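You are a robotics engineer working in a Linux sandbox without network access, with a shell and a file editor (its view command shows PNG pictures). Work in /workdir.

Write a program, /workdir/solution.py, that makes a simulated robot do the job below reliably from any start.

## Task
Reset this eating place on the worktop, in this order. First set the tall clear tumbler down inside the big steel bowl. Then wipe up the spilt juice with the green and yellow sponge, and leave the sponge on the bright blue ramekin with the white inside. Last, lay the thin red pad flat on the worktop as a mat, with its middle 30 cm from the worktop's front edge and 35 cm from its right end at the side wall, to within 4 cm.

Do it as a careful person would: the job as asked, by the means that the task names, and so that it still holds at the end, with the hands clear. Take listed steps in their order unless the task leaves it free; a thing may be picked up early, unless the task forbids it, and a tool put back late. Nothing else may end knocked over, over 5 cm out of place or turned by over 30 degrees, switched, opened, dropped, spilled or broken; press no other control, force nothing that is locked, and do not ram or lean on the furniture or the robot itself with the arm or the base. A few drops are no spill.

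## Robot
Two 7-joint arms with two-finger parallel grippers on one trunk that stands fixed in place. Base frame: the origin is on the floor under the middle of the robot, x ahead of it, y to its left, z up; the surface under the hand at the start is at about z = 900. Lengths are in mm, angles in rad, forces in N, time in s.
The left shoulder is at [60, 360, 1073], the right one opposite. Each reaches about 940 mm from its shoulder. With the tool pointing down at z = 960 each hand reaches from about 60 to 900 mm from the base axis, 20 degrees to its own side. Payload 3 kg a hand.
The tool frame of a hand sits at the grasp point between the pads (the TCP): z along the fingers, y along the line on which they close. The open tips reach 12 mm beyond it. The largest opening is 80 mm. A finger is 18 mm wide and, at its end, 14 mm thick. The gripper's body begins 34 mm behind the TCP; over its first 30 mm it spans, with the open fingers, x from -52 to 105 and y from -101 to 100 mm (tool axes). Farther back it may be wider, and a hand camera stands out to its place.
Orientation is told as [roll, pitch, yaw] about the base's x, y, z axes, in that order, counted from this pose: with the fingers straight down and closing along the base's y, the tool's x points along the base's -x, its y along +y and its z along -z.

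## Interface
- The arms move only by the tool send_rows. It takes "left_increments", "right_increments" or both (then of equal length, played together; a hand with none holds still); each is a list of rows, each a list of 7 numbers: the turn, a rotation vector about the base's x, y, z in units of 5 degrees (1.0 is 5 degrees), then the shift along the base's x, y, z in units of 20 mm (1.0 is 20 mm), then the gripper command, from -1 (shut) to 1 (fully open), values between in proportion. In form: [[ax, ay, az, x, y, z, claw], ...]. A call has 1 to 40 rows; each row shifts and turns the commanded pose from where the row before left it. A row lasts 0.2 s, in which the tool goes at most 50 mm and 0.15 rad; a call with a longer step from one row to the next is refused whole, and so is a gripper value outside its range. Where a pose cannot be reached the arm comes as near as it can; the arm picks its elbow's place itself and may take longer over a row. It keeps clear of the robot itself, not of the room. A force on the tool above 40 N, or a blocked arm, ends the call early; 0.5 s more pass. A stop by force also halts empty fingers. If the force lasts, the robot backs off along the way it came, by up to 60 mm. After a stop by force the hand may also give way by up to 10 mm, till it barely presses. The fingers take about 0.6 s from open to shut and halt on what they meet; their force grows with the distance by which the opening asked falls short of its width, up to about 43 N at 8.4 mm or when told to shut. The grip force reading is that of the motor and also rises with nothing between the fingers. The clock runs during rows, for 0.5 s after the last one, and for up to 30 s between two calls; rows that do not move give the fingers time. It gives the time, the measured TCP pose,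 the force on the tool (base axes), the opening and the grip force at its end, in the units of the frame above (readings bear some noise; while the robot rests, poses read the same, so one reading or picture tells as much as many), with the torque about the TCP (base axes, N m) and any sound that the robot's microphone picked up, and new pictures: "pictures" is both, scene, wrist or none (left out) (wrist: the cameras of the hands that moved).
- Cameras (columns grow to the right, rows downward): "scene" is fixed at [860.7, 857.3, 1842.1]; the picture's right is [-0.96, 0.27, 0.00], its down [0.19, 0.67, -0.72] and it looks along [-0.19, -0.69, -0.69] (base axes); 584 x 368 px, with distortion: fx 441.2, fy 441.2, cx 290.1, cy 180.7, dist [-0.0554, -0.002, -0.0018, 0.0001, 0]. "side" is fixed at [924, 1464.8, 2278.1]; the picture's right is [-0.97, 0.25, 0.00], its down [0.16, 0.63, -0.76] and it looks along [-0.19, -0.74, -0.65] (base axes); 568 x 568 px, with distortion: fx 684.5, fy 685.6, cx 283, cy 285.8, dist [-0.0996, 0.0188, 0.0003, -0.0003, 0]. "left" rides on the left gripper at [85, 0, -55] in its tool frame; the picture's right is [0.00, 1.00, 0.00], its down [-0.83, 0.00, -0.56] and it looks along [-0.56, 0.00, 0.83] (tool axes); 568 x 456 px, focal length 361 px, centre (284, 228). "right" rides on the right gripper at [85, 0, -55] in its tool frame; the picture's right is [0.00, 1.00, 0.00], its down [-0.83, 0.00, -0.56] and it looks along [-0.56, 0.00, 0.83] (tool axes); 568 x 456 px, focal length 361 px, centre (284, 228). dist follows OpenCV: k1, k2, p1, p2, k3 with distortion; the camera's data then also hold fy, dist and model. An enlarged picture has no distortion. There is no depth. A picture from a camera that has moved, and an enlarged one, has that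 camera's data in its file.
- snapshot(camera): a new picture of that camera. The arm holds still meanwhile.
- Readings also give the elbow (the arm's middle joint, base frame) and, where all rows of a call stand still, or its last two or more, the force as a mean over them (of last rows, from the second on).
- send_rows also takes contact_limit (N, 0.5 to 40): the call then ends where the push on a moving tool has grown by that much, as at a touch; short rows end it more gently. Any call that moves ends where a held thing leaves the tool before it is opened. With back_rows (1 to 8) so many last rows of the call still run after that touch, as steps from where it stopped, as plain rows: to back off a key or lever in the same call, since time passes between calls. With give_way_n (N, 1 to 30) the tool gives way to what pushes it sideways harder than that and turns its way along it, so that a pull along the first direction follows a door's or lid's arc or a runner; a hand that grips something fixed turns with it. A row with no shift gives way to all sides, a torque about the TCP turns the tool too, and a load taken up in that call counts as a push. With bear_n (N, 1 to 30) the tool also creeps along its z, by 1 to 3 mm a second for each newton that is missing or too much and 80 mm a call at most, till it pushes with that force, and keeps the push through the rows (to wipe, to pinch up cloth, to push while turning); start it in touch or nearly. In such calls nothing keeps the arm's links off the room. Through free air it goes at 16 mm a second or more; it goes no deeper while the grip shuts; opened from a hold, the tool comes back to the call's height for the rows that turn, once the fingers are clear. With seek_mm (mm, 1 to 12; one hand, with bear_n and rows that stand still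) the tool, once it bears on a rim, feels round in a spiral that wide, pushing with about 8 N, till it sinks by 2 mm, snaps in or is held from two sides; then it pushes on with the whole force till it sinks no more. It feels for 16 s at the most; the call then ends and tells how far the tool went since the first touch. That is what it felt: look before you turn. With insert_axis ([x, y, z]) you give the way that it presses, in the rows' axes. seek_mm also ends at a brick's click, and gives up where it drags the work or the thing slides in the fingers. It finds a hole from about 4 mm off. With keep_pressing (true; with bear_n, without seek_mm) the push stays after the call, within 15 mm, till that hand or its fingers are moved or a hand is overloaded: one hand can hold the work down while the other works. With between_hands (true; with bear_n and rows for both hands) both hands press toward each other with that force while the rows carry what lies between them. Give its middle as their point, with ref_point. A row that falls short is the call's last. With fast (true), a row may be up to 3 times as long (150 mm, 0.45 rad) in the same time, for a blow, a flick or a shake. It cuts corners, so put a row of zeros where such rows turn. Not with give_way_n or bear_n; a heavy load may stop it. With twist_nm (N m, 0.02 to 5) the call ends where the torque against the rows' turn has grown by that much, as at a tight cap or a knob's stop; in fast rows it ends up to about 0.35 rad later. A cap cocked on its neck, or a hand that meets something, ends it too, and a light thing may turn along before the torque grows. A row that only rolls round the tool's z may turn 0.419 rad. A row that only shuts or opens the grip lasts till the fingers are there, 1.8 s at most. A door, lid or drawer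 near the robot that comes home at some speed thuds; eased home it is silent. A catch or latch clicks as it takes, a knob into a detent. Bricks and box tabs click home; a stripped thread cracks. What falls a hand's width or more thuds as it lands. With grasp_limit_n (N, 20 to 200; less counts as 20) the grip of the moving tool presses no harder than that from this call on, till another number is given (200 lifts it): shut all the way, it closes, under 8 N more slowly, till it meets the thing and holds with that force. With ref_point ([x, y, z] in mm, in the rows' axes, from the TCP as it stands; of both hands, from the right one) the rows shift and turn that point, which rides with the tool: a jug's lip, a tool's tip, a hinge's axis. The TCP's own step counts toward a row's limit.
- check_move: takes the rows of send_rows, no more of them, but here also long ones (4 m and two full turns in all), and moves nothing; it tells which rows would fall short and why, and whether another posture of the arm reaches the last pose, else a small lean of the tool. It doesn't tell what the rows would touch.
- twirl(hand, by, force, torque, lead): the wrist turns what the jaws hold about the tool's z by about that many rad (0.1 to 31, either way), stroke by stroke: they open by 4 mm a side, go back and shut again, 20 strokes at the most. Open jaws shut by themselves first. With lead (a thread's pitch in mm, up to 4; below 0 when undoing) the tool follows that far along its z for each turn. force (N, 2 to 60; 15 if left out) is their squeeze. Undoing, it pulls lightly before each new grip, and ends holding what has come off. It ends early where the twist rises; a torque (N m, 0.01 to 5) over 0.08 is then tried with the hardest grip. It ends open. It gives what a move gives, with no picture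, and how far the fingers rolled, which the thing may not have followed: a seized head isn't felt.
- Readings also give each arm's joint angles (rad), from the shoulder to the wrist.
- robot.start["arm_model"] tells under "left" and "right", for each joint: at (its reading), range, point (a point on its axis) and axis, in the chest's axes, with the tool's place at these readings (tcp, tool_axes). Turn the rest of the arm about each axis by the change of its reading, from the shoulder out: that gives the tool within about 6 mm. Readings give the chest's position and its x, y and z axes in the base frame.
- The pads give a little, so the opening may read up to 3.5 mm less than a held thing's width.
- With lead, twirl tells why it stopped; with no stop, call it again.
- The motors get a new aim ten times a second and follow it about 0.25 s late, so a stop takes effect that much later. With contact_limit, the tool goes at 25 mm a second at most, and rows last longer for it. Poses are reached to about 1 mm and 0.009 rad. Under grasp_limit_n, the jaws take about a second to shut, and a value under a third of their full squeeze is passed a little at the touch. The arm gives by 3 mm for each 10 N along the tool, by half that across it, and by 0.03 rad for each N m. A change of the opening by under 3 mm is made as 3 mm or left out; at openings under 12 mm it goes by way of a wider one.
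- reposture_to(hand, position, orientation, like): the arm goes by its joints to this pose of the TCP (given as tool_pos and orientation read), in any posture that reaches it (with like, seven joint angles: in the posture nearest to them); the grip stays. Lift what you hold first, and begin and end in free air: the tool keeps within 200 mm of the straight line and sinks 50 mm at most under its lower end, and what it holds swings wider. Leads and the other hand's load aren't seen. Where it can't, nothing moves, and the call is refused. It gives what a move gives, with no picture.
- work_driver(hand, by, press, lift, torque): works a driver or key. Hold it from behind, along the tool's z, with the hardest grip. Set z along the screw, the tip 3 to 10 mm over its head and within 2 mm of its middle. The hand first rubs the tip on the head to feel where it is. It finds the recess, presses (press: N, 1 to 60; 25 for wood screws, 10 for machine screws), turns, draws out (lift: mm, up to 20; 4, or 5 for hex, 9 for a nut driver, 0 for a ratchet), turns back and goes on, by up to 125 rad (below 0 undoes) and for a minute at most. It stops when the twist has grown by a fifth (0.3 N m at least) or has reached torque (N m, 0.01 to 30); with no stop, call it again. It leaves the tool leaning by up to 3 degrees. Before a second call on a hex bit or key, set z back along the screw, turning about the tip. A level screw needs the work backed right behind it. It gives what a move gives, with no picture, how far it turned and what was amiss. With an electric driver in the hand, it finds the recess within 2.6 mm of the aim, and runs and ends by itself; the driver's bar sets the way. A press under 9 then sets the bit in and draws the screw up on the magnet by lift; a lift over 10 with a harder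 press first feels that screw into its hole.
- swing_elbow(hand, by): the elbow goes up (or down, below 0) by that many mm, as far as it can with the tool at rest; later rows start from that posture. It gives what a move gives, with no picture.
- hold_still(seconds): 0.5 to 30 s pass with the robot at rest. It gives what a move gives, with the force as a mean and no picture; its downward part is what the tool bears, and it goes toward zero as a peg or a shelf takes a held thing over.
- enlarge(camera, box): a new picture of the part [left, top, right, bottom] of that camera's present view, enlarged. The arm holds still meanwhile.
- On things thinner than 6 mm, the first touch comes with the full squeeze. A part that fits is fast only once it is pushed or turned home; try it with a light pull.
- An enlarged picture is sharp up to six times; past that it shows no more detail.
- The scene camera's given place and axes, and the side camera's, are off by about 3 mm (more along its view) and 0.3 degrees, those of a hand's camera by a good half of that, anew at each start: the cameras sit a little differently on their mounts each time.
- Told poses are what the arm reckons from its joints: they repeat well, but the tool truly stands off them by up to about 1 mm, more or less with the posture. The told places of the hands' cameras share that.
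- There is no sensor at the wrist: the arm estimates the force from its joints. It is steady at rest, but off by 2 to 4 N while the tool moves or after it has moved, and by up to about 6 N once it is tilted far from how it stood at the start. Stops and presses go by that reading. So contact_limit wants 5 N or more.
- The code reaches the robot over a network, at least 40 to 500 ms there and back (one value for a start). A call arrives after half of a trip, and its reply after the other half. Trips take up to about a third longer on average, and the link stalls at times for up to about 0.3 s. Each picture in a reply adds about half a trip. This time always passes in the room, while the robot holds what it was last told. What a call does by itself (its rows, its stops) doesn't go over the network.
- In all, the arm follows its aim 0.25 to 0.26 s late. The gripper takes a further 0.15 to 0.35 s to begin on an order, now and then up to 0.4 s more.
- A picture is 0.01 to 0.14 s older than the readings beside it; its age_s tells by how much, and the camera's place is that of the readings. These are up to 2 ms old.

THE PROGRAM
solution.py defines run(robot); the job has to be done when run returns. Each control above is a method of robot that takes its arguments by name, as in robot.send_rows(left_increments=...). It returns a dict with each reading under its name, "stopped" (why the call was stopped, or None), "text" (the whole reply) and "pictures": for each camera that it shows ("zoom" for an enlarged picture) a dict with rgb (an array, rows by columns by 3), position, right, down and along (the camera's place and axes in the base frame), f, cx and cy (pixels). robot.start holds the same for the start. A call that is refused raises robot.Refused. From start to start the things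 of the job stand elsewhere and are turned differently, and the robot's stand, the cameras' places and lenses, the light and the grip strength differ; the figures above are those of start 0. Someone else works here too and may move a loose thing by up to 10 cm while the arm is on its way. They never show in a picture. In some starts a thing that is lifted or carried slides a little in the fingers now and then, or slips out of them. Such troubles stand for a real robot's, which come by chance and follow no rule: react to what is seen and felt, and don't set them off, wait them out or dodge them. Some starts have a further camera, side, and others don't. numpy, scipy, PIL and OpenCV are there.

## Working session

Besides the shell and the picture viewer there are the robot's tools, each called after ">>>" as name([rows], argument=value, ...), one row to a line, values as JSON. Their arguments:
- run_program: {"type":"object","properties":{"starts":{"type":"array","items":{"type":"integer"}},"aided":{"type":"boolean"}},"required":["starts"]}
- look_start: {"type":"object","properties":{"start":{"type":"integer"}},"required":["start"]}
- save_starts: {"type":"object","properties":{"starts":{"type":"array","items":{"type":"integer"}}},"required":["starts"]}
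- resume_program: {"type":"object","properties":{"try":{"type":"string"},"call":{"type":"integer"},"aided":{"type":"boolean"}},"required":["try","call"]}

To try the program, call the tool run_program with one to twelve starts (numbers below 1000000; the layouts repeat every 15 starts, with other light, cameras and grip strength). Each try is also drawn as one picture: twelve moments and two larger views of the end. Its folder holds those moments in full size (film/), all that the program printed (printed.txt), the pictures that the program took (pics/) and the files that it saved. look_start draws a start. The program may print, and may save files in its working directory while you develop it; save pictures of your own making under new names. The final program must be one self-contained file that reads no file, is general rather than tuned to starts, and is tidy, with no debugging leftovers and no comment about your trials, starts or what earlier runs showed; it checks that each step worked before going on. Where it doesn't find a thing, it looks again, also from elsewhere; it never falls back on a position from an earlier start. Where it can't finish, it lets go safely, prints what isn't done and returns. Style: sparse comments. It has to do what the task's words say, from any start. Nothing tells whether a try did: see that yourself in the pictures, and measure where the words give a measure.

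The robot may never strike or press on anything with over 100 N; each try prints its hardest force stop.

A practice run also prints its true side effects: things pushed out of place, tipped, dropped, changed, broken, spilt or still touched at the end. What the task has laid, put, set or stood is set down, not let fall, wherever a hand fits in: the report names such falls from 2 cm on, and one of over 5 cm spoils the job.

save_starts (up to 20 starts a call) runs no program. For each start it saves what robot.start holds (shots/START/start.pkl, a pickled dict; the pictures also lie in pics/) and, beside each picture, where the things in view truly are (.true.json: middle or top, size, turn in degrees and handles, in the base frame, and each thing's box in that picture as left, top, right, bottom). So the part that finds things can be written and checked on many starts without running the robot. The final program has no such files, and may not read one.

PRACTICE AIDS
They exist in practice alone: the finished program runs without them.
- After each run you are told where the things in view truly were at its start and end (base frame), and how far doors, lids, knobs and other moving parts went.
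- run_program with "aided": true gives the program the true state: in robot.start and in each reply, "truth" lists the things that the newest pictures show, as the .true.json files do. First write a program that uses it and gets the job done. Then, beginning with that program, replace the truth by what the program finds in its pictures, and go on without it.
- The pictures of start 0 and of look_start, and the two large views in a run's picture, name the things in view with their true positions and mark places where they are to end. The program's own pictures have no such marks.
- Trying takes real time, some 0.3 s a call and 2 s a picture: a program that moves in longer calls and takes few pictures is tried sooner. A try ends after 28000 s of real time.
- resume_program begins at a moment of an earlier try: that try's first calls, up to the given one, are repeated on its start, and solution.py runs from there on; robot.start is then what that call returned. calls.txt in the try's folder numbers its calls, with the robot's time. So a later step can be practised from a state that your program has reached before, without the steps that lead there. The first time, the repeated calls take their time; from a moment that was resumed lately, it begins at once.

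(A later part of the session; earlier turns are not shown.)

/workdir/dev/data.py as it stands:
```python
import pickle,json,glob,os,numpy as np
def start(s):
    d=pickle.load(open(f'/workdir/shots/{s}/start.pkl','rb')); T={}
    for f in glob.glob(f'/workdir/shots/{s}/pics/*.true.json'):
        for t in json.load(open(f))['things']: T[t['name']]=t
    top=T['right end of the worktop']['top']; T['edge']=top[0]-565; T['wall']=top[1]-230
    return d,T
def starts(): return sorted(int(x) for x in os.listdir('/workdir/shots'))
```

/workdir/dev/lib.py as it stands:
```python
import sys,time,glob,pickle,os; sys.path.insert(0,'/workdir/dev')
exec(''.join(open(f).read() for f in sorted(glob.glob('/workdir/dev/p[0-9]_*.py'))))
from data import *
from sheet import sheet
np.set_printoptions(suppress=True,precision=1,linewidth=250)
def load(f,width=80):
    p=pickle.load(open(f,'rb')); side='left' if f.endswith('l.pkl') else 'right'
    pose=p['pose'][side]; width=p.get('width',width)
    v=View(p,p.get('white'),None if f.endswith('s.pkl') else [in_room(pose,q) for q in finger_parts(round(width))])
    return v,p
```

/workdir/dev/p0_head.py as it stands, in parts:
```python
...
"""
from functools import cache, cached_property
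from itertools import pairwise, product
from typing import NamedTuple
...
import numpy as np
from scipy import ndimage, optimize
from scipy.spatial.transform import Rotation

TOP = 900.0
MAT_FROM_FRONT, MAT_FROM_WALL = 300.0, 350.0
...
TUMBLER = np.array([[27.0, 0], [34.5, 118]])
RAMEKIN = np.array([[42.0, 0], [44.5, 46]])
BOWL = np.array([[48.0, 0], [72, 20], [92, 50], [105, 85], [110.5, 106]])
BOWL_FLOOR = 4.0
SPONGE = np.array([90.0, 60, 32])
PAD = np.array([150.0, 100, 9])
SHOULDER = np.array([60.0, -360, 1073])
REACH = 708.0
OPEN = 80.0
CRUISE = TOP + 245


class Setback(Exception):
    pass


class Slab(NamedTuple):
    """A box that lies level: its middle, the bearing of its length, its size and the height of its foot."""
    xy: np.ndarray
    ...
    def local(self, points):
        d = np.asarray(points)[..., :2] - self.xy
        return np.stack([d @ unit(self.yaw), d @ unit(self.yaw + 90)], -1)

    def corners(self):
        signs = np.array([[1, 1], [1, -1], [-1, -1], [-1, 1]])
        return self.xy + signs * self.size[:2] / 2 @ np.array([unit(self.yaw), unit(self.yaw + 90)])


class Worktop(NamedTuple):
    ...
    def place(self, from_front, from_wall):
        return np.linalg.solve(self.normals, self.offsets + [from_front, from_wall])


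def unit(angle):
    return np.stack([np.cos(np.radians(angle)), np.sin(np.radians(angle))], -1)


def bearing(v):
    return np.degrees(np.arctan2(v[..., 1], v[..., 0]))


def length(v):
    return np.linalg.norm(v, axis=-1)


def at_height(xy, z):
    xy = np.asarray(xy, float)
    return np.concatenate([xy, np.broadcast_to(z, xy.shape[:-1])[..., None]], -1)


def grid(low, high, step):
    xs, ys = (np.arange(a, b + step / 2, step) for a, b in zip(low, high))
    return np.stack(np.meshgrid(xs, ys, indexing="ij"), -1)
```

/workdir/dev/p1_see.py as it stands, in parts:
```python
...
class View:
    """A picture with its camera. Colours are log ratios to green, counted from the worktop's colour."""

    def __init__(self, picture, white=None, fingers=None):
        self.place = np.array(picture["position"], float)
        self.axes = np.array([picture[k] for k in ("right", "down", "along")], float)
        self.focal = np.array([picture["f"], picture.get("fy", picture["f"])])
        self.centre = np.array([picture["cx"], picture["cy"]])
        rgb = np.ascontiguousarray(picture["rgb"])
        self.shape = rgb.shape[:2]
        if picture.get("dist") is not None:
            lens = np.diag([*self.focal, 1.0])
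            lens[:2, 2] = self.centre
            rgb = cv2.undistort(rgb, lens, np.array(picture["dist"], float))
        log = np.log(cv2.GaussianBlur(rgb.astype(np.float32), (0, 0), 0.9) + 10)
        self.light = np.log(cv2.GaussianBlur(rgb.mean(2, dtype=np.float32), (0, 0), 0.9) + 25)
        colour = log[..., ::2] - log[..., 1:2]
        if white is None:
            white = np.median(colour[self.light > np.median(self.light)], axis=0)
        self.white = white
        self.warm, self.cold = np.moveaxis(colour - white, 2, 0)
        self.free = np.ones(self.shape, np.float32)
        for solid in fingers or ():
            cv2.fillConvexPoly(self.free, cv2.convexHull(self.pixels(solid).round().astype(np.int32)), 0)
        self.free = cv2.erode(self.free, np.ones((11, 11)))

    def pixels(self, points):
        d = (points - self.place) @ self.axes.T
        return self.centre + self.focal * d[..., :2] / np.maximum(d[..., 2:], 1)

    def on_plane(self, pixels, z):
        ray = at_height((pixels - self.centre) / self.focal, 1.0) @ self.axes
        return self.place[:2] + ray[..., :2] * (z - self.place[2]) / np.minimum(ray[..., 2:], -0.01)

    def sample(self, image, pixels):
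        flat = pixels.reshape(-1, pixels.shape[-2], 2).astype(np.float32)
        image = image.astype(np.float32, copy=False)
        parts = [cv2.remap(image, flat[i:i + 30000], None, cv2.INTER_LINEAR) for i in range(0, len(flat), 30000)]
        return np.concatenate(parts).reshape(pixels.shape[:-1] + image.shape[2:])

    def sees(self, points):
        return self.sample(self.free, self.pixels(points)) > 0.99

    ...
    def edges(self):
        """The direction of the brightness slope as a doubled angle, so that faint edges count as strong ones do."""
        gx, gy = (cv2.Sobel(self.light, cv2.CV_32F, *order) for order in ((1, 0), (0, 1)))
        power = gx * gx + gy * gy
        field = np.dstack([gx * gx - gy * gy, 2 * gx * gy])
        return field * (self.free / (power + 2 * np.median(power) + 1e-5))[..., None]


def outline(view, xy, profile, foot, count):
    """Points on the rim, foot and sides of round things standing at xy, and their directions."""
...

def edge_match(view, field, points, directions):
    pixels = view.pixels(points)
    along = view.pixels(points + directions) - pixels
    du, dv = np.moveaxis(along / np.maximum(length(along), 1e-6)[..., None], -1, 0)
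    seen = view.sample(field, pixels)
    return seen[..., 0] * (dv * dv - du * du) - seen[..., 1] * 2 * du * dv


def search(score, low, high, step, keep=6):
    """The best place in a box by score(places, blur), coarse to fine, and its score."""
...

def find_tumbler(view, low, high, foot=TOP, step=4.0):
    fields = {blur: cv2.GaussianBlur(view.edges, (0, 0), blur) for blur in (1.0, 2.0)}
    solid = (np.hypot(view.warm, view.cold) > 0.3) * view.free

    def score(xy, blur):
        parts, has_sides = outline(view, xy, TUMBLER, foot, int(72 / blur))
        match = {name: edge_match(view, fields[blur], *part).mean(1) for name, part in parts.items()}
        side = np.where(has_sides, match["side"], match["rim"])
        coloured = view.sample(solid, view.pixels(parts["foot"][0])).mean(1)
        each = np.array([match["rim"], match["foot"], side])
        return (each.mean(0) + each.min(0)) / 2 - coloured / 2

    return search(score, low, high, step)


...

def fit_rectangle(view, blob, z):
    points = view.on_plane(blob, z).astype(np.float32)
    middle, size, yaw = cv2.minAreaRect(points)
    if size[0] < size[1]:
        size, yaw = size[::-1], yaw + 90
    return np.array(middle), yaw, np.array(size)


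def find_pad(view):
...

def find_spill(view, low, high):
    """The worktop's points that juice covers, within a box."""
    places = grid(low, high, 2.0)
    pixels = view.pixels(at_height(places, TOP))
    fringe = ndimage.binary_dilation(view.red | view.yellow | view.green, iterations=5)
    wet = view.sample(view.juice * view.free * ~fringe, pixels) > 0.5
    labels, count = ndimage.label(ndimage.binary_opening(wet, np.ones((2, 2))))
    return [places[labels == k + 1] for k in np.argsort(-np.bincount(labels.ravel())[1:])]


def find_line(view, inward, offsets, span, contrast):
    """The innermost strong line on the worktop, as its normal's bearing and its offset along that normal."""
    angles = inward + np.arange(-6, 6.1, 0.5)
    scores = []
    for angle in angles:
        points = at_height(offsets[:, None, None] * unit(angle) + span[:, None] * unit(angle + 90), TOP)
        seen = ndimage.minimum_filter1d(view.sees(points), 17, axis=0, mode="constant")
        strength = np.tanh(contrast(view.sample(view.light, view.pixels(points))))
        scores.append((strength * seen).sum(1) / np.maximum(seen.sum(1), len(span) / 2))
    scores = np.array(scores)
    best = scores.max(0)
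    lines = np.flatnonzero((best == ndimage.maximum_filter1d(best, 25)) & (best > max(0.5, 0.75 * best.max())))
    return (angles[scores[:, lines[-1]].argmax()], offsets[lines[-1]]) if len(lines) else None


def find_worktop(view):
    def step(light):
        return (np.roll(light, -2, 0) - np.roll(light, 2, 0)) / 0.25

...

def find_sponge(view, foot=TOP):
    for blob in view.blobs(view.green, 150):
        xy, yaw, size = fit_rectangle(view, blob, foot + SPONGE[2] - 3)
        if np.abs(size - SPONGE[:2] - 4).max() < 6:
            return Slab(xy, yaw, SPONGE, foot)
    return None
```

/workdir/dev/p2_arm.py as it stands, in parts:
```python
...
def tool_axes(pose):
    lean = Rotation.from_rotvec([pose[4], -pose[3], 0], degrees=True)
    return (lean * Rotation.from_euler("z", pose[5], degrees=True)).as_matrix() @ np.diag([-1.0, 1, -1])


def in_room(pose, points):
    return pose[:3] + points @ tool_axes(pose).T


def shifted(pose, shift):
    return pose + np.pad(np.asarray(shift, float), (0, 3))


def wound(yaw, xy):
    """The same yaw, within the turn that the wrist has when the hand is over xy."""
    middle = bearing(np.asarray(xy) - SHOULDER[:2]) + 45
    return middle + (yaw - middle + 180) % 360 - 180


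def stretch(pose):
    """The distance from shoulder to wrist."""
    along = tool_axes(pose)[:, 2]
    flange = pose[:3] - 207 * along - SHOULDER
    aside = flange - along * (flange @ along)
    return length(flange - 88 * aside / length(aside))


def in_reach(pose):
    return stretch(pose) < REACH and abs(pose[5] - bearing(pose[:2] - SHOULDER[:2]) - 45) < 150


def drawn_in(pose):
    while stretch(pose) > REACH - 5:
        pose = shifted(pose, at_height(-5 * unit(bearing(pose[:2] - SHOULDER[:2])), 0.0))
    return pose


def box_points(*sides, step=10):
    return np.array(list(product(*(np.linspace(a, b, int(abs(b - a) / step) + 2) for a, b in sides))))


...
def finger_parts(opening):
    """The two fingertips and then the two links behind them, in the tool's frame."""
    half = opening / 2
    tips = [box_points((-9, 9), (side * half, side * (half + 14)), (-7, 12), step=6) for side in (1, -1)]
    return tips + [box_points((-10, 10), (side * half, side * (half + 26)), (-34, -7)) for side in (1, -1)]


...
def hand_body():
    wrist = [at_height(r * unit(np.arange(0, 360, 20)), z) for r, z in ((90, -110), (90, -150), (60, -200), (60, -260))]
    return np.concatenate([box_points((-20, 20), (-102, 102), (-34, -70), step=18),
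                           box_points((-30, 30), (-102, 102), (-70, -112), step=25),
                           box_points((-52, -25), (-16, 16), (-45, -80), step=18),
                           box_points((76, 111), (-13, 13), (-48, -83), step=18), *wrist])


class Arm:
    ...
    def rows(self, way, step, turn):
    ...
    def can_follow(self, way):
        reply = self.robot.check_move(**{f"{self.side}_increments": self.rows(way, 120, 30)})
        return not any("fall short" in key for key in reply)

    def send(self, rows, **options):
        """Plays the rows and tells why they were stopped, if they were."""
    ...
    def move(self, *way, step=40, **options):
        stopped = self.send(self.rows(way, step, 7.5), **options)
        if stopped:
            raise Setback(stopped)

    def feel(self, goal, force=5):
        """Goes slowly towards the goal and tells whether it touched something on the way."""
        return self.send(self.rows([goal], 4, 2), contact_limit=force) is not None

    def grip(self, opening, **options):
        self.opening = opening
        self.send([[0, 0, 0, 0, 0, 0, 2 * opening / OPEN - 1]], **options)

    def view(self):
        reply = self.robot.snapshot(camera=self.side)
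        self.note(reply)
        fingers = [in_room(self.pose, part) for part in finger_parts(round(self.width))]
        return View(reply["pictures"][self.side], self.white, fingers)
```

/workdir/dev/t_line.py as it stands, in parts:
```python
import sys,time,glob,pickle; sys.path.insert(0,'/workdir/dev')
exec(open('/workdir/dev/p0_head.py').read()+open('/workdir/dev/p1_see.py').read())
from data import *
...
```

```bash
cd /workdir && cat > dev/p3_job.py <<'E'


# ---------------------------------------------------------------- planning

class Hold(NamedTuple):
    """How a thing sits in the hand: the grasp point's place along it and over its foot, and the hand's lean."""
    size: np.ndarray
    offset: float
    height: float
    lean: float

    def pose(self, xy, foot, yaw):
        return np.array([*(xy + self.offset * unit(yaw)), foot + self.height, *(-self.lean * unit(yaw)), wound(yaw, xy)])

    def solid(self):
        """Points of the thing in the tool's frame."""
        pose = self.pose(np.zeros(2), 0.0, 0.0)
        a, b, c = self.size
        return (box_points((-a / 2, a / 2), (-b / 2, b / 2), (0, c)) - pose[:3]) @ tool_axes(pose)


class Option(NamedTuple):
    cost: float
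    poses: list
    opening: float
    hold: Hold = None


def gap_to(out, over):
    return np.where((out > 0) & (over > 0), np.hypot(out, over), np.maximum(out, over)).min()


def gap_to_round(points, xy, profile):
    up = points[:, 2] - TOP
    return gap_to(length(points[:, :2] - xy) - np.interp(up, profile[:, 1], profile[:, 0]), up - profile[-1, 1])


def gap_to_slab(points, slab):
    return gap_to((np.abs(slab.local(points)) - slab.size[:2] / 2).max(1), points[:, 2] - slab.foot - slab.size[2])


def vantage(target, yaw, distance):
    """A pose from which the hand's camera sees the target past whatever the fingers hold."""
    outward = unit(bearing(target[:2] - SHOULDER[:2]))
    for lean in range(0, 60, 6):
        pose = np.array([*target, *(lean * outward), wound(yaw, target[:2])])
        pose[:3] = in_room(pose, -(CAMERA + distance * SIGHT))
        if stretch(pose) < REACH - 5:
            break
    return drawn_in(pose)


def push_poses(slab, shift, yaw, lean, opening, aside):
    """Down behind a slab with the fingertips just over the worktop, and on till it has gone by shift."""
    ahead = unit(bearing(shift))
    pose = np.array([*(slab.xy + aside), 0, *(-lean * unit(yaw)), wound(yaw, slab.xy)])
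    fingers = np.concatenate(finger_parts(opening))
    pose[2] = TOP + 2.5 - in_room(pose, fingers)[:, 2].min()
    low = in_room(pose, fingers)
    low = low[low[:, 2] < TOP + slab.size[2]]
    backs = np.arange(150.0)
    touching = (np.abs(slab.local(low[:, :2] - backs[:, None, None] * ahead)) < slab.size[:2] / 2).all(2).any(1)
    contact = shifted(pose, at_height(-backs[touching].max(initial=0) * ahead, 0.0))
    start = shifted(contact, at_height(-11 * ahead, 0.0))
    return [shifted(start, [0, 0, 120]), start, shifted(contact, at_height(shift, 0.0))]


def lanes(points, yaw):
    """A to-and-fro path for the sponge's middle that takes it over all the points."""
    frame = np.array([unit(yaw), unit(yaw + 90)])
    along, across = (points @ frame.T).T
    inset = min(8, np.ptp(across) / 2)
    path = []
    for k, lane in enumerate(np.linspace(across.min() + inset, across.max() - inset, int(np.ptp(across) / 28) + 1)):
        near = along[np.abs(across - lane) < max(25, np.abs(across - lane).min() + 1)]
        middle, half = (near.min() + near.max()) / 2, max(np.ptp(near) / 2, 30)
        path += [(middle + end * half, lane) for end in (-1, 1)[::(-1) ** k]]
    return np.array(path) @ frame


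# ---------------------------------------------------------------- the job

class Job:
    def __init__(self, robot):
        self.arm, self.left_arm = Arm(robot, "right"), Arm(robot, "left")
        self.known = {}
        self.clutter = np.empty((0, 2))
        self.held = None
        self.latest = None

    def look(self, *also):
        """Takes a picture, notes the things in it and gives their names."""
        sponge_held = self.holds(SPONGE)
        view = self.latest = self.arm.view(self.held.solid() if sponge_held else None)
        found = {"bowl": find_bowl(view), "ramekin": find_ramekin(view), "pad": find_pad(view)}
        ramekin = self.known.get("ramekin") if found["ramekin"] is None else found["ramekin"]
        if not sponge_held:
            found["sponge"] = find_sponge(view, ramekin)
        if "worktop" in also:
            found["worktop"] = find_worktop(view)
        if "tumbler" in also:
            found["tumbler"] = find_tumbler(view, self.known["worktop"].place(20, 40), self.known["worktop"].place(620, 620))
        if found["ramekin"] is not None:
            self.clutter = np.unique(np.concatenate([self.clutter, find_clutter(view, ramekin)]), axis=0)
        found = {name: thing for name, thing in found.items() if thing is not None}
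        self.known.update(found)
        return found.keys()

    def viewpoints(self, name):
        last = self.known.get(name)
        if last is not None and name != "worktop":
            target = at_height(middle_of(last), TOP + 50)
            outward = bearing(target[:2] - SHOULDER[:2])
            yield vantage(target, self.arm.pose[5], 330)
            yield vantage(target, outward + 30, 420)
        yield from SURVEY

    def seek(self, name):
        for pose in self.viewpoints(name):
            self.travel(pose)
            if name in self.look(name):
                return self.known[name]
        raise Setback(f"the {name} is nowhere to be seen")

    def approach(self, name, plan):
        """Goes to the plan's first pose and looks there, until the thing is found where the plan had it."""
        for _ in range(5):
            before = self.known[name]
            option = plan(before)
            self.travel(option.poses[0])
            if name not in self.look(name):
                self.seek(name)
                continue
            now = self.known[name]
            change = middle_of(now) - middle_of(before)
            turned = isinstance(now, Slab) and abs((now.yaw - before.yaw + 90) % 180 - 90) > 6
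            if length(change) < 10 and not turned:
                return option._replace(poses=[shifted(pose, [*change, 0]) for pose in option.poses])
        raise Setback(f"the {name} does not stay in sight")

    def holds(self, size):
        return self.held is not None and self.held.size is size

    def gap(self, points, ignore=()):
        """How near the points come to the wall and the known things; what yields harmlessly counts as farther off."""
        gaps = [self.known["worktop"].inset(points)[:, 1].min()]
        for name, thing in self.known.items():
            if name in ROUND and name not in ignore:
                gaps.append(gap_to_round(points, thing, ROUND[name]))
            elif isinstance(thing, Slab) and name not in ignore:
                gaps.append(gap_to_slab(points, thing) + 12)
        if len(self.clutter):
            out = KDTree(self.clutter).query(points[:, :2], distance_upper_bound=40)[0]
            gaps.append(max(gap_to(out, points[:, 2] - CLUTTER_TOP), -1) + 8)
        return min(gaps)

    def clearance(self, option, ignore):
        places = np.concatenate([np.linspace(a[:3], b[:3], int(length(b[:3] - a[:3]) / 22) + 2) for a, b in pairwise(option.poses)])
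        turn = tool_axes(option.poses[-1]).T
        body = hand_body() @ turn
        rest = np.concatenate([*finger_parts(option.opening), *([self.held.solid()] if self.held else [])]) @ turn
        points = (places[:, None] + np.concatenate([body, rest])).reshape(-1, 3)
        return min(self.gap(points, ignore), places[:, 2].min() + body[:, 2].min() - TOP + 2)

    def choose(self, options, ignore=()):
        """The cheapest option that the arm can follow, with a narrow clearance counted as a cost; else None."""
        queue = [(option.cost, k, False, option) for k, option in enumerate(options)]
        heapq.heapify(queue)
        checks = 0
        while queue and checks < 15:
            cost, k, rated, option = heapq.heappop(queue)
            if rated:
                checks += 1
                if self.arm.can_follow(self.way_to(option.poses[0]) + option.poses[1:]):
                    return option
            elif all(map(in_reach, option.poses)) and (gap := self.clearance(option, ignore)) > 6:
                heapq.heappush(queue, (cost + max(0, 25 - gap), k, True, option))
        return None

    def must_choose(self, options, ignore=()):
        option = self.choose(options, ignore)
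        if option is None:
            raise Setback("there is no clear way for the hand")
        return option

    def way_to(self, goal):
        here = self.arm.pose
        if length(goal[:2] - here[:2]) < 20 and np.abs(goal - here)[3:].max() < 8:
            return [goal]
        rises = ((here, 40), (here, CRUISE), (goal, CRUISE))
        return [drawn_in(shifted(pose, [0, 0, np.clip(CRUISE - pose[2], 0, most)])) for pose, most in rises] + [goal]

    def travel(self, goal):
        self.arm.move(*self.way_to(goal), step=30 if self.held else 45)

    def lower(self, rest, beyond):
        """Feels the way down to a pose, and past it by so much, and tells how far over it the hand stopped."""
        self.arm.move(shifted(rest, [0, 0, 22]), step=20)
        for force in (5, 8):
            if not self.arm.feel(shifted(rest, [0, 0, -beyond]), force) or self.arm.pose[2] < rest[2] + 4:
                break
        return self.arm.pose[2] - rest[2]

    def still_held(self):
        if self.holds(SPONGE):
            view = self.arm.view()
            return view.sample(view.green | view.yellow, view.pixels(self.arm.pose[None, :3])).all() and self.arm.squeeze > 2
        return self.held is not None and 55 < self.arm.width < 75

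    def lift(self, hold):
        self.held = hold
        self.arm.move(shifted(self.arm.pose, [0, 0, 30]), step=10)
        if not self.still_held():
            raise Setback("the hand came up empty")

    def release(self):
        tumbler, self.held = self.holds(GLASS), None
        self.arm.grip(OPEN if tumbler else 72)
        self.arm.move(drawn_in(backed(self.arm.pose, 70) if tumbler else shifted(self.arm.pose, [0, 0, 60])), step=15)

    def set_aside(self):
        """Sets what the hand holds down on a free part of the worktop, with its length pointing at the shoulder."""
        middle = self.known["worktop"].place(220, 330)
        options = []
        for xy, turn in product(grid(middle - 120, middle + 120, 60).reshape(-1, 2), (0, 180, 150, 30)):
            rest = self.held.pose(xy, TOP, bearing(xy - SHOULDER[:2]) + turn)
            cost = length(xy - middle) / 20 + 5 * (turn % 180 > 0) + abs(rest[5] - self.arm.pose[5]) / 60
            options.append(Option(cost, [shifted(rest, [0, 0, 70]), rest], OPEN))
        name = "sponge" if self.holds(SPONGE) else "tumbler"
        hover, rest = self.must_choose(options, ignore=[name]).poses
        self.travel(hover)
        self.lower(rest, 8)
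        xy = rest[:2] - self.held.offset * unit(rest[5])
        self.known[name] = Slab(xy, rest[5], SPONGE) if name == "sponge" else xy
        self.release()

    def push(self, name, aims):
        """Pushes a slab along the worktop by the best of these (cost, shift) aims; tells whether one was possible."""
        slab = self.known[name]
        options = []
        for cost, shift in aims:
            swept = np.concatenate([slab._replace(xy=slab.xy + part * shift).solid() for part in (0.5, 1.0)])
            gap = self.gap(swept, ignore=[name])
            if gap < min(4, self.gap(slab.solid(), ignore=[name])) or self.known["worktop"].inset(slab.xy + shift)[0] < 45:
                continue
            for extra, *hand in self.pushers(slab, shift):
                poses = push_poses(slab, shift, *hand)
                turn = abs(poses[0][5] - self.arm.pose[5]) / 60
                options.append(Option(cost + extra + turn + max(0, 15 - gap), poses, hand[2]))
        option = self.choose(options, ignore=[name])
        if option is None:
            return False
        hover, start, end = option.poses
        self.arm.opening = option.opening
        self.travel(hover)
        stopped_over = self.lower(start, 0)
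        if stopped_over < 4:
            level = [0, 0, stopped_over + 2 if stopped_over > 1.2 else 0]
            self.arm.move(shifted(start, level), shifted(end, level), step=9)
            self.arm.move(shifted(self.arm.pose, [*(-6 * unit(bearing(end - start))), 3]), step=9)
            self.known[name] = slab._replace(xy=slab.xy + (end - start)[:2] - 11 * unit(bearing(end - start)))
        self.arm.opening = OPEN if stopped_over >= 4 else option.opening
        self.arm.move(drawn_in(shifted(self.arm.pose, [0, 0, 60])), step=20)
        self.arm.opening = OPEN
        return True

    @staticmethod
    def pushers(slab, shift):
        """Ways to set the hand, as (cost, yaw, lean, opening, aside): both fingers along one side, or shut as one."""
        side = round((bearing(shift) - slab.yaw) / 90)
        normal = slab.yaw + 90 * side
        if slab.size is PAD and abs(bearing(shift) - normal) < 16:
            width = slab.size[1 - side % 2]
            for opening, aside, lean, flip in product((76, 54, 30), (0, 14, -14, 28, -28), (0, 20, 35), (1, -1)):
                if abs(aside) + opening / 2 + 8 < width / 2 and abs(aside) < opening / 2:
                    cost = (76 - opening) / 8 + abs(aside) / 4 + lean / 6
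                    yield cost, normal + 90 - 90 * flip, flip * lean, opening, aside * unit(normal + 90)
        if length(shift) < 95:
            for yaw, lean in product(range(0, 360, 20), (0, 15, -15)):
                yield 25 * (slab.size is PAD) + abs(lean) / 6, yaw, lean, 0, np.zeros(2)

    def survey(self):
        self.left_arm.move(LEFT_PARK)
        self.seek("worktop")
        self.travel(SURVEY[1])
        self.look()
        for name in ("bowl", "ramekin", "sponge", "pad"):
            if name not in self.known:
                self.seek(name)

    def tumbler_grasp(self, xy):
        outward = bearing(xy - SHOULDER[:2])
        options = []
        for lean, turn in product((35, 45, 55), (0, 20, -20, -40, -60)):
            hold = Hold(GLASS, 4 * np.sin(np.radians(lean)), GLASS[2] - 15 + 4 * np.cos(np.radians(lean)), lean)
            grasp = hold.pose(xy, TOP, outward + 180 + turn)
            options.append(Option(lean / 3 + abs(turn) / 5, [backed(grasp, 70), grasp], OPEN, hold))
        return self.must_choose(options, ignore=["tumbler"])

    def bowl_descent(self, xy):
        options = []
        for turn in (0, -20, 15, -40):
            rest = self.held.pose(xy, TOP + BOWL_FLOOR, bearing(xy - SHOULDER[:2]) + 180 + turn)
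            options.append(Option(abs(turn), [shifted(rest, [0, 0, BOWL[-1, 1] + 28]), rest], OPEN))
        return self.must_choose(options, ignore=["tumbler", "bowl"])

    def move_tumbler(self):
        if not self.held:
            self.seek("tumbler")
            option = self.approach("tumbler", self.tumbler_grasp)
            hover, grasp = option.poses
            self.arm.move(hover, backed(grasp, 45), step=15)
            if self.arm.feel(grasp, 7) and length(self.arm.pose[:3] - grasp[:3]) > 4:
                raise Setback("the fingers met something")
            self.look("tumbler")
            self.arm.grip(0, grasp_limit_n=30)
            self.lift(option.hold)
        hover, rest = self.approach("bowl", self.bowl_descent).poses
        self.arm.move(hover, shifted(rest, [0, 0, 45]), step=20)
        bowl = find_bowl(self.left_arm.view())
        if bowl is not None and length(bowl - self.known["bowl"]) > 18:
            self.known["bowl"] = bowl
            raise Setback("the bowl has been moved")
        if self.lower(rest, 8) > 20:
            raise Setback("the tumbler stopped short of the bowl's floor")
        if not self.still_held():
            raise Setback("the tumbler has slipped")
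        self.release()
        self.known.pop("tumbler")
        self.look()

    def ramekin_yaws(self, hold):
        xy = self.known["ramekin"]
        return [yaw for yaw in range(0, 360, 10) if in_reach(hold.pose(xy, TOP + RAMEKIN[-1, 1], yaw))]

    def sponge_grasps(self, sponge, for_ramekin):
        options = []
        for offset, lean in product((0, 12, -12, 24), (0, 15, -15, 30, 45, 55)):
            hold = Hold(SPONGE, offset, SPONGE[2] - 9, lean)
            reaches = len(self.ramekin_yaws(hold)) > 1
            if not (reaches if for_ramekin else offset < 20 and lean < 40):
                continue
            for flip, skew in product((0, 180), (0, 10, -10, 20, -20)):
                grasp = hold.pose(sponge.xy, sponge.foot, sponge.yaw + flip)
                grasp[3:] = hold.pose(sponge.xy, sponge.foot, sponge.yaw + flip + skew)[3:]
                cost = abs(skew) / 2.5 + abs(offset) / 3 + abs(lean) / 4 + 8 * (not reaches) + abs(grasp[5] - self.arm.pose[5]) / 60
                options.append(Option(cost, [shifted(grasp, [0, 0, 80]), grasp], OPEN, hold))
        return options

    def free_sponge(self):
        """Pushes the sponge away from whatever keeps the hand from it."""
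        sponge = self.known["sponge"]
        aims = []
        for shift in (distance * unit(angle) for distance, angle in product((60, 90), range(0, 360, 15))):
            grasp = Hold(SPONGE, 0, SPONGE[2] - 9, 0).pose(sponge.xy + shift, TOP, sponge.yaw)
            aims.append((-min(self.gap(in_room(grasp, hand_body()), ignore=["sponge"]), 30), shift))
        if not self.push("sponge", aims):
            raise Setback("the sponge lies too close to other things")

    def take_sponge(self, for_ramekin):
        def plan(sponge):
            for _ in range(3):
                if option := self.choose(self.sponge_grasps(sponge, for_ramekin), ignore=["sponge"]):
                    return option
                if for_ramekin and (option := self.choose(self.sponge_grasps(sponge, False), ignore=["sponge"])):
                    return option
                self.free_sponge()
                sponge = self.seek("sponge")
            raise Setback("the sponge lies too close to other things")

        self.arm.opening = OPEN
        self.seek("sponge")
        option = self.approach("sponge", plan)
        if self.lower(option.poses[1], 0) > 4:
            raise Setback("the fingers met something")
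        self.arm.grip(38)
        self.lift(option.hold)

    def juice_left(self):
        """The wet points at and round the spill, which is first looked for all over the worktop."""
        spill = self.known.get("spill")
        for pose in self.viewpoints("spill"):
            self.travel(pose)
            self.look()
            wet = find_juice(self.latest, self.known["worktop"], spill)
            if wet is not None:
                self.known.setdefault("spill", wet)
                return wet
        raise Setback("the spill is not to be seen")

    def wipe(self, wet):
        options = []
        for yaw in range(0, 360, 15):
            poses = [self.held.pose(xy, TOP, yaw) for xy in lanes(wet, yaw)]
            cost = len(poses) + abs(poses[0][5] - self.arm.pose[5]) / 30
            options.append(Option(cost, [shifted(poses[0], [0, 0, 60]), *poses], 38))
        hover, first, *rest = self.must_choose(options, ignore=["sponge"]).poses
        self.travel(hover)
        self.lower(first, 6)
        level = [0, 0, self.arm.pose[2] - first[2]]
        self.arm.move(*(shifted(pose, level) for pose in rest), step=14, bear_n=6, insert_axis=[0, 0, -1])
        self.known["sponge"] = Slab(self.arm.pose[:2], self.arm.pose[5], SPONGE)
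        self.lift(self.held)

    def wipe_juice(self):
        wet = self.juice_left()
        for _ in range(4):
            if len(wet) <= FEW_DROPS:
                return
            if not self.held:
                self.take_sponge(for_ramekin=False)
            self.wipe(wet)
            wet = self.juice_left()
        if len(wet) > FEW_DROPS:
            raise Setback("some juice remains")

    def ramekin_descent(self, xy):
        options = []
        shifts = [np.zeros(2), *(5 * unit(np.arange(0, 360, 60)))]
        for yaw, shift in product(self.ramekin_yaws(self.held), shifts):
            rest = self.held.pose(xy + shift, TOP + RAMEKIN[-1, 1], yaw)
            hover = rest.copy()
            hover[:3] = in_room(np.array([*xy, TOP + RAMEKIN[-1, 1], *rest[3:]]), -(CAMERA + 190 * SIGHT))
            cost = length(shift) / 2 + abs(rest[5] - self.arm.pose[5]) / 60
            options.append(Option(cost, [drawn_in(hover), shifted(rest, [0, 0, 35]), rest], 72))
        return self.must_choose(options, ignore=["sponge", "ramekin"])

    def park_sponge(self):
        self.seek("ramekin")
        if self.held and not self.ramekin_yaws(self.held):
            self.set_aside()
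        if not self.held:
            self.take_sponge(for_ramekin=True)
        _, over, rest = self.approach("ramekin", self.ramekin_descent).poses
        self.arm.move(over, step=20)
        self.lower(rest, 4)
        self.release()
        self.known["sponge"] = Slab(self.known["ramekin"], rest[5], SPONGE, TOP + RAMEKIN[-1, 1])
        sponge = self.seek("sponge")
        if sponge.foot == TOP or length(sponge.xy - self.known["ramekin"]) > 16:
            raise Setback("the sponge does not lie squarely on the ramekin")

    def lay_pad(self):
        goal = self.known["worktop"].place(MAT_FROM_FRONT, MAT_FROM_WALL)
        for _ in range(9):
            pad = self.seek("pad")
            need = goal - pad.xy
            if length(need) < 12:
                return
            normals = pad.yaw + np.arange(0, 360, 90)
            steered = normals + np.clip((bearing(need) - normals + 180) % 360 - 180, -15, 15)
            shifts = [part * (need @ way) * way for way, part in product(unit(steered), (1, 0.7, 0.4)) if need @ way > 6]
            shifts += [min(60, length(need)) * unit(bearing(need) + turn) for turn in (0, 30, -30, 60, -60)]
            if not self.push("pad", [(length(need - s), s) for s in shifts if length(need - s) < length(need) - 3]):
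                break
        if length(goal - self.seek("pad").xy) > 30:
            raise Setback("the pad is not at its place")

    def recover(self):
        if not self.still_held():
            self.held = None
            self.arm.grip(OPEN)
        self.arm.move(drawn_in(shifted(self.arm.pose, [0, 0, max(0, CRUISE - self.arm.pose[2])])), step=20)

    def attempt(self, name, step, refused):
        for tries in range(5):
            try:
                if tries:
                    self.recover()
                step()
                return True
            except (Setback, refused) as trouble:
                print(f"{name}: {trouble}")
        return False

    def withdraw(self):
        if self.held:
            self.recover()
        if self.held:
            self.set_aside()
        self.arm.opening = OPEN
        self.travel(SURVEY[0])


def run(robot):
    job = Job(robot)
    steps = {"find the things": job.survey,
             "set the tumbler in the bowl": job.move_tumbler,
             "wipe up the juice": job.wipe_juice,
             "leave the sponge on the ramekin": job.park_sponge,
             "lay the pad in its place": job.lay_pad}
    undone = list(dropwhile(lambda name: job.attempt(name, steps[name], robot.Refused), steps))
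    if not job.attempt("take the hand clear", job.withdraw, robot.Refused):
        undone.append("take the hand clear")
    print("Not done: " + "; ".join(undone) if undone else "All done.")
E
python3 - <<'E'
s=open('/workdir/dev/p0_head.py').read()
s=s.replace("from functools import cache, cached_property\nfrom itertools import pairwise, product","import heapq\nfrom functools import cache, cached_property\nfrom itertools import dropwhile, pairwise, product")
s=s.replace("from scipy import ndimage, optimize\n","from scipy import ndimage\nfrom scipy.spatial import KDTree\n")
s=s.replace('''BOWL_FLOOR = 4.0
''','''ROUND = {"tumbler": TUMBLER, "ramekin": RAMEKIN, "bowl": BOWL}
BOWL_FLOOR = 4.0
GLASS = np.array([70.0, 70, 118])
''')
s=s.replace('''CRUISE = TOP + 245
''','''CRUISE = TOP + 245
CLUTTER_TOP = TOP + 58
FEW_DROPS = 12
CAMERA = np.array([85.0, 0, -55])
SIGHT = np.array([-0.26, 0, 0.966])
LEFT_PARK = np.array([380.0, 430, 1330, 0, 0, -45])
SURVEY = np.array([[520.0, -260, 1340, -15, 0, 0], [540, -20, 1320, -10, 0, 0], [600, -330, 1260, 0, 0, 0],
                   [430, -340, 1300, -12, 0, 0], [600, -160, 1340, 0, 0, 90], [620, 60, 1300, 0, 0, 0]])
''')
s=s.replace('''    def corners(self):''','''    def solid(self):
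        a, b, c = self.size
        points = box_points((-a / 2, a / 2), (-b / 2, b / 2), (self.foot, self.foot + c))
        return at_height(self.xy + points[:, :2] @ unit(self.yaw + np.array([0, 90])), points[:, 2])

    def corners(self):''')
s=s.replace('''def grid(low''','''def middle_of(thing):
    return thing.xy if isinstance(thing, Slab) else np.atleast_2d(thing).mean(0)


def grid(low''')
open('/workdir/dev/p0_head.py','w').write(s)

s=open('/workdir/dev/p2_arm.py').read()
s=s.replace('''def wound(''','''def backed(pose, distance):
    return shifted(pose, -distance * tool_axes(pose)[:, 2])


def wound(''',1)
s=s.replace('''    def view(self):''','''    def view(self, load=None):''')
s=s.replace('''        fingers = [in_room(self.pose, part) for part in finger_parts(round(self.width))]
        return View(reply["pictures"][self.side], self.white, fingers)''','''        solids = finger_parts(round(self.width)) + ([] if load is None else [load])
        return View(reply["pictures"][self.side], self.white, [in_room(self.pose, solid) for solid in solids])''')
s=s.replace('''        return self.send(self.rows([goal], 4, 2), contact_limit=force) is not None''','''        stopped = self.send(self.rows([goal], 4, 2), contact_limit=force)
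        if stopped and "left the tool" in stopped:
            raise Setback(stopped)
        return stopped is not None''')
open('/workdir/dev/p2_arm.py','w').write(s)

s=open('/workdir/dev/p1_see.py').read()
s=s.replace("def __init__(self, picture, white=None, fingers=None):","def __init__(self, picture, white=None, hidden=()):").replace("for solid in fingers or ():","for solid in hidden:")
a=s.index('def find_tumbler'); b=s.index('def fit_rectangle')
s=s[:a]+'''def mean_seen(view, points, values, least=0.5):
    """The mean over the points in view, marked down where fewer than the least part of them are."""
    seen = view.sees(points)
    return (values * seen).sum(1) / np.maximum(seen.sum(1), least * seen.shape[1])


def fit_tumbler(view, low, high, foot=TOP):
    solid = (np.hypot(view.warm, view.cold) > 0.3) * view.free

    def score(xy, blur):
        parts, has_sides = outline(view, xy, TUMBLER, foot, int(72 / blur))
        match = {name: mean_seen(view, part[0], edge_match(view, blur, *part), 0.7) for name, part in parts.items()}
        side = np.where(has_sides, match["side"], match["rim"])
        coloured = view.sample(solid, view.pixels(parts["foot"][0])).mean(1)
        each = np.array([match["rim"], match["foot"], side])
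        return (each.mean(0) + each.min(0)) / 2 - coloured / 2

    return search(score, low, high, 4.0)


def find_tumbler(view, low, high):
    xy, score = fit_tumbler(view, low, high)
    return xy if score > 0.3 else None


def fit_bowl(view):
    steel = ((view.cold > 0.04) & (np.abs(view.warm) < 0.15)) * view.free
    radius, height = BOWL[-1]
    angles = np.arange(0, 360, 5)

    def score(xy, blur):
        rim, inside = (at_height(xy[:, None] + r * unit(angles), TOP + height - 2) for r in (radius - 1, radius - 20))
        match = mean_seen(view, rim, edge_match(view, blur, rim, at_height(unit(angles + 90), 0.0)))
        return match * (0.5 + 0.5 * mean_seen(view, inside, view.sample(steel, view.pixels(inside))))

    return search(score, [380, -200], [860, 460], 4.0)


def find_bowl(view):
    xy, score = fit_bowl(view)
    return xy if score > 0.5 else None


def fit_ramekin(view):
    """The ramekin, by its rim, the blue outside that faces the camera and the pale mouth."""
    radius, height = RAMEKIN[-1]
    blue = view.blue * view.free

    def score(xy, blur):
        soft = cv2.GaussianBlur(blue, (0, 0), 2 * blur)
        to_camera = bearing(view.place[:2] - xy)[:, None]
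        out = unit(to_camera + np.tile(np.linspace(-55, 55, 12), 4))
        wall = at_height(xy[:, None] + (radius - 1) * out, TOP + np.repeat([8, 18, 28, 38], 12))
        ring = unit(np.arange(0, 360, 10))
        mouth = at_height(xy[:, None] + (radius - 9) * ring, TOP + height)
        apron = at_height(xy[:, None] + (radius + 6) * out[:, :12], TOP)
        wall, mouth, apron = (view.sample(soft, view.pixels(p)).mean(1) for p in (wall, mouth, apron))
        rim = outline(view, xy, RAMEKIN, TOP, 48)[0]["rim"]
        return (wall - mouth - apron + mean_seen(view, rim[0], edge_match(view, blur, *rim), 0.6)) / 2

    found = []
    for blob in view.blobs(view.blue)[:3]:
        guess = np.median(view.on_plane(blob, TOP + height / 2), axis=0)
        found.append(search(score, guess - 70, guess + 70, 4.0, keep=2))
    return max(found, key=lambda f: f[1], default=(None, 0.0))


def find_ramekin(view):
    xy, score = fit_ramekin(view)
    return xy if score > 0.35 else None


def find_clutter(view, near):
    """Points of the yellow utensils that reach up to the ramekin's rim."""
    by_sponge = ndimage.binary_dilation(view.green, iterations=3)
    blobs = [blob for blob in view.blobs(view.yellow & (view.cold < -0.6)) if not by_sponge[blob[:, 1], blob[:, 0]].any()]
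    points = view.on_plane(np.concatenate([np.empty((0, 2)), *blobs]), CLUTTER_TOP)
    return 4 * np.round(points[length(points - near) < 130] / 4)


'''+s[b:]
s=s.replace('''def edge_match(view, field, points, directions):''','''def edge_match(view, blur, points, directions):''').replace("seen = view.sample(field, pixels)","seen = view.sample(view.edges[blur], pixels)")
s=s.replace('''        return field * (self.free / (power + 2 * np.median(power) + 1e-5))[..., None]''','''        field *= (self.free / (power + 2 * np.median(power) + 1e-5))[..., None]
        return {blur: cv2.GaussianBlur(field, (0, 0), blur) for blur in (1.0, 2.0)}''')
a=s.index('def find_spill'); b=s.index('def find_line')
s=s[:a]+'''def find_juice(view, worktop, spill):
    """The wet points round a known spill, or else the largest wet patch; None if the view does not tell."""
    low, high = (worktop.place(10, 10), worktop.place(520, 680)) if spill is None else (spill.min(0) - 30, spill.max(0) + 30)
    places = grid(low, high, 2.0)
    fringe = ndimage.binary_dilation(view.red | view.green | view.blue | (view.cold < -0.6), iterations=5)
    wet = view.sample(view.juice * view.free * ~fringe, view.pixels(at_height(places, TOP))) > 0.5
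    wet = ndimage.binary_opening(wet, np.ones((2, 2)))
    if spill is not None:
        return places[wet] if view.sees(at_height(spill, TOP)).all() else None
    labels, count = ndimage.label(wet)
    patch = places[labels == 1 + np.bincount(labels.ravel(), minlength=2)[1:].argmax()]
    rim = places[ndimage.binary_dilation(labels == 1 + np.bincount(labels.ravel(), minlength=2)[1:].argmax(), iterations=3)]
    return patch if len(patch) > 150 and view.sees(at_height(rim, TOP)).all() else None


'''+s[b:]
a=s.index('def find_sponge')
s=s[:a]+'''def find_sponge(view, ramekin):
    """The sponge by its green top, on the ramekin or on the worktop."""
    for blob, foot in product(view.blobs(view.green, 150), (TOP + RAMEKIN[-1, 1], TOP)):
        xy, yaw, size = fit_rectangle(view, blob, foot + SPONGE[2] - 3)
        borne = foot == TOP or ramekin is not None and length(xy - ramekin) < 40
        if borne and np.abs(size - SPONGE[:2] - 4).max() < 6:
            return Slab(xy, yaw, SPONGE, foot)
    return None
'''
open('/workdir/dev/p1_see.py','w').write(s)
E
cat > dev/z_log.py <<'E'


# ---- development logging
import pickle, time as _time
np.set_printoptions(suppress=True, precision=1, linewidth=220)
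NAMES = {"tumbler": "cut glass tumbler", "bowl": "steel mixing bowl", "ramekin": "ramekin", "sponge": "sponge", "pad": "scouring pad"}
LOG = open("log.txt", "w", buffering=1)
def log(*a): print(*a, file=LOG)
class Spy:
    def __init__(self, robot):
        self.robot, self.start, self.Refused = robot, robot.start, robot.Refused
        self.truth, self.n, self.k, self.t, self.elbow = {}, 0, 0, 0, 0
        self.take(robot.start)
    def take(self, r):
        self.t = r.get("t", self.t)
        if "right_elbow" in r: self.elbow = min(self.elbow, r["right_elbow"][1])
        for t in r.get("truth") or []:
            old = self.truth.get(t["name"])
            if old and "centre" in t and length(np.array(t["centre"]) - old["centre"]) > 3:
                log("      truth moved", t["name"], old["centre"], "->", t["centre"], "tilt", t.get("tilt"))
            self.truth[t["name"]] = t
        return r
    def send_rows(self, **k):
        self.n += 1
        side = "left" if "left_increments" in k else "right"
        r = self.robot.send_rows(**k)
        opts = {a: b for a, b in k.items() if a not in ("pictures", side + "_increments")}
        log(f"{self.n:3d} t={r['t']} {side[0]} rows {len(k[side + '_increments'])}", opts, r[side + "_tool_pos"], np.degrees(r[side + "_orientation"]).round(), "F", r[side + "_force"], "w", r[side + "_gripper_width"], "gf", r[side + "_finger_force"], "el", r[side + "_elbow"], (r["stopped"] or "")[:110], r.get("sound", ""))
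        return self.take(r)
    def check_move(self, **k):
        self.n += 1
        r = self.robot.check_move(**k)
        log(f"{self.n:3d} check", len(list(k.values())[0]), r["text"][:200].replace("\n", " "))
        return r
    def snapshot(self, camera):
        self.n += 1
        r = self.take(self.robot.snapshot(camera=camera))
        self.picture = r["pictures"][camera]
        return r
_view = Arm.view
def _spy_view(self, load=None):
    v = _view(self, load); s = self.robot; s.k += 1
    name = f"v{s.k:02d}" + ("l" if self.side == "left" else "")
    cv2.imwrite(name + ".png", s.picture["rgb"][..., ::-1])
    pickle.dump(dict({a: b for a, b in s.picture.items() if a != "rgb"}, truth=dict(s.truth), pose={self.side: self.pose}, width=self.width, white=self.white, load=load), open(name + ".pkl", "wb"))
    log(f"{s.n:3d} picture", name)
    return v
Arm.view = _spy_view
_look = Job.look
def _spy_look(self, *also):
    t0 = _time.process_time(); found = _look(self, *also); T = self.arm.robot.truth; out = []
    for n in found:
        xy = None if n == "worktop" else middle_of(self.known[n])
        out.append(n + (str(xy - T[NAMES[n]]["centre"][:2]) if n in NAMES and NAMES[n] in T else "@" + str(xy if xy is not None else self.known[n].offsets)))
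    log("      look", also, " ".join(out), f"{_time.process_time() - t0:.1f}s")
    return found
Job.look = _spy_look
_choose = Job.choose
def _spy_choose(self, options, ignore=()):
    t0 = _time.process_time(); o = _choose(self, options, ignore)
    log("      choose", len(options), o and (round(o.cost, 1), o.poses[-1], o.opening, o.hold and o.hold[1:], "gap", round(self.clearance(o, ignore), 1)), f"{_time.process_time() - t0:.1f}s")
    return o
Job.choose = _spy_choose
_juice = find_juice
def find_juice(view, worktop, spill):
    w = _juice(view, worktop, spill); log("      juice", None if w is None else (len(w), w.mean(0) if len(w) else "")); return w
_attempt = Job.attempt
def _spy_attempt(self, name, step, refused):
    def logged():
        log("==", name)
        try: step()
        except (Setback, refused) as e: log("!!", e); raise
    return _attempt(self, name, logged, refused)
Job.attempt = _spy_attempt
_run = run
def run(robot):
    spy = Spy(robot); _run(spy); log("elbow min y", spy.elbow)
E
cat > dev/build.sh <<'E'
#!/bin/sh
cd /workdir
cat dev/p[0-9]_*.py > solution.py
[ "$1" = log ] && cat dev/z_log.py >> solution.py
python3 -c "import ast;ast.parse(open('solution.py').read())" && wc -l solution.py
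E
chmod +x dev/build.sh && dev/build.sh log
python3 - <<'E'
s=open('/workdir/dev/lib.py').read()
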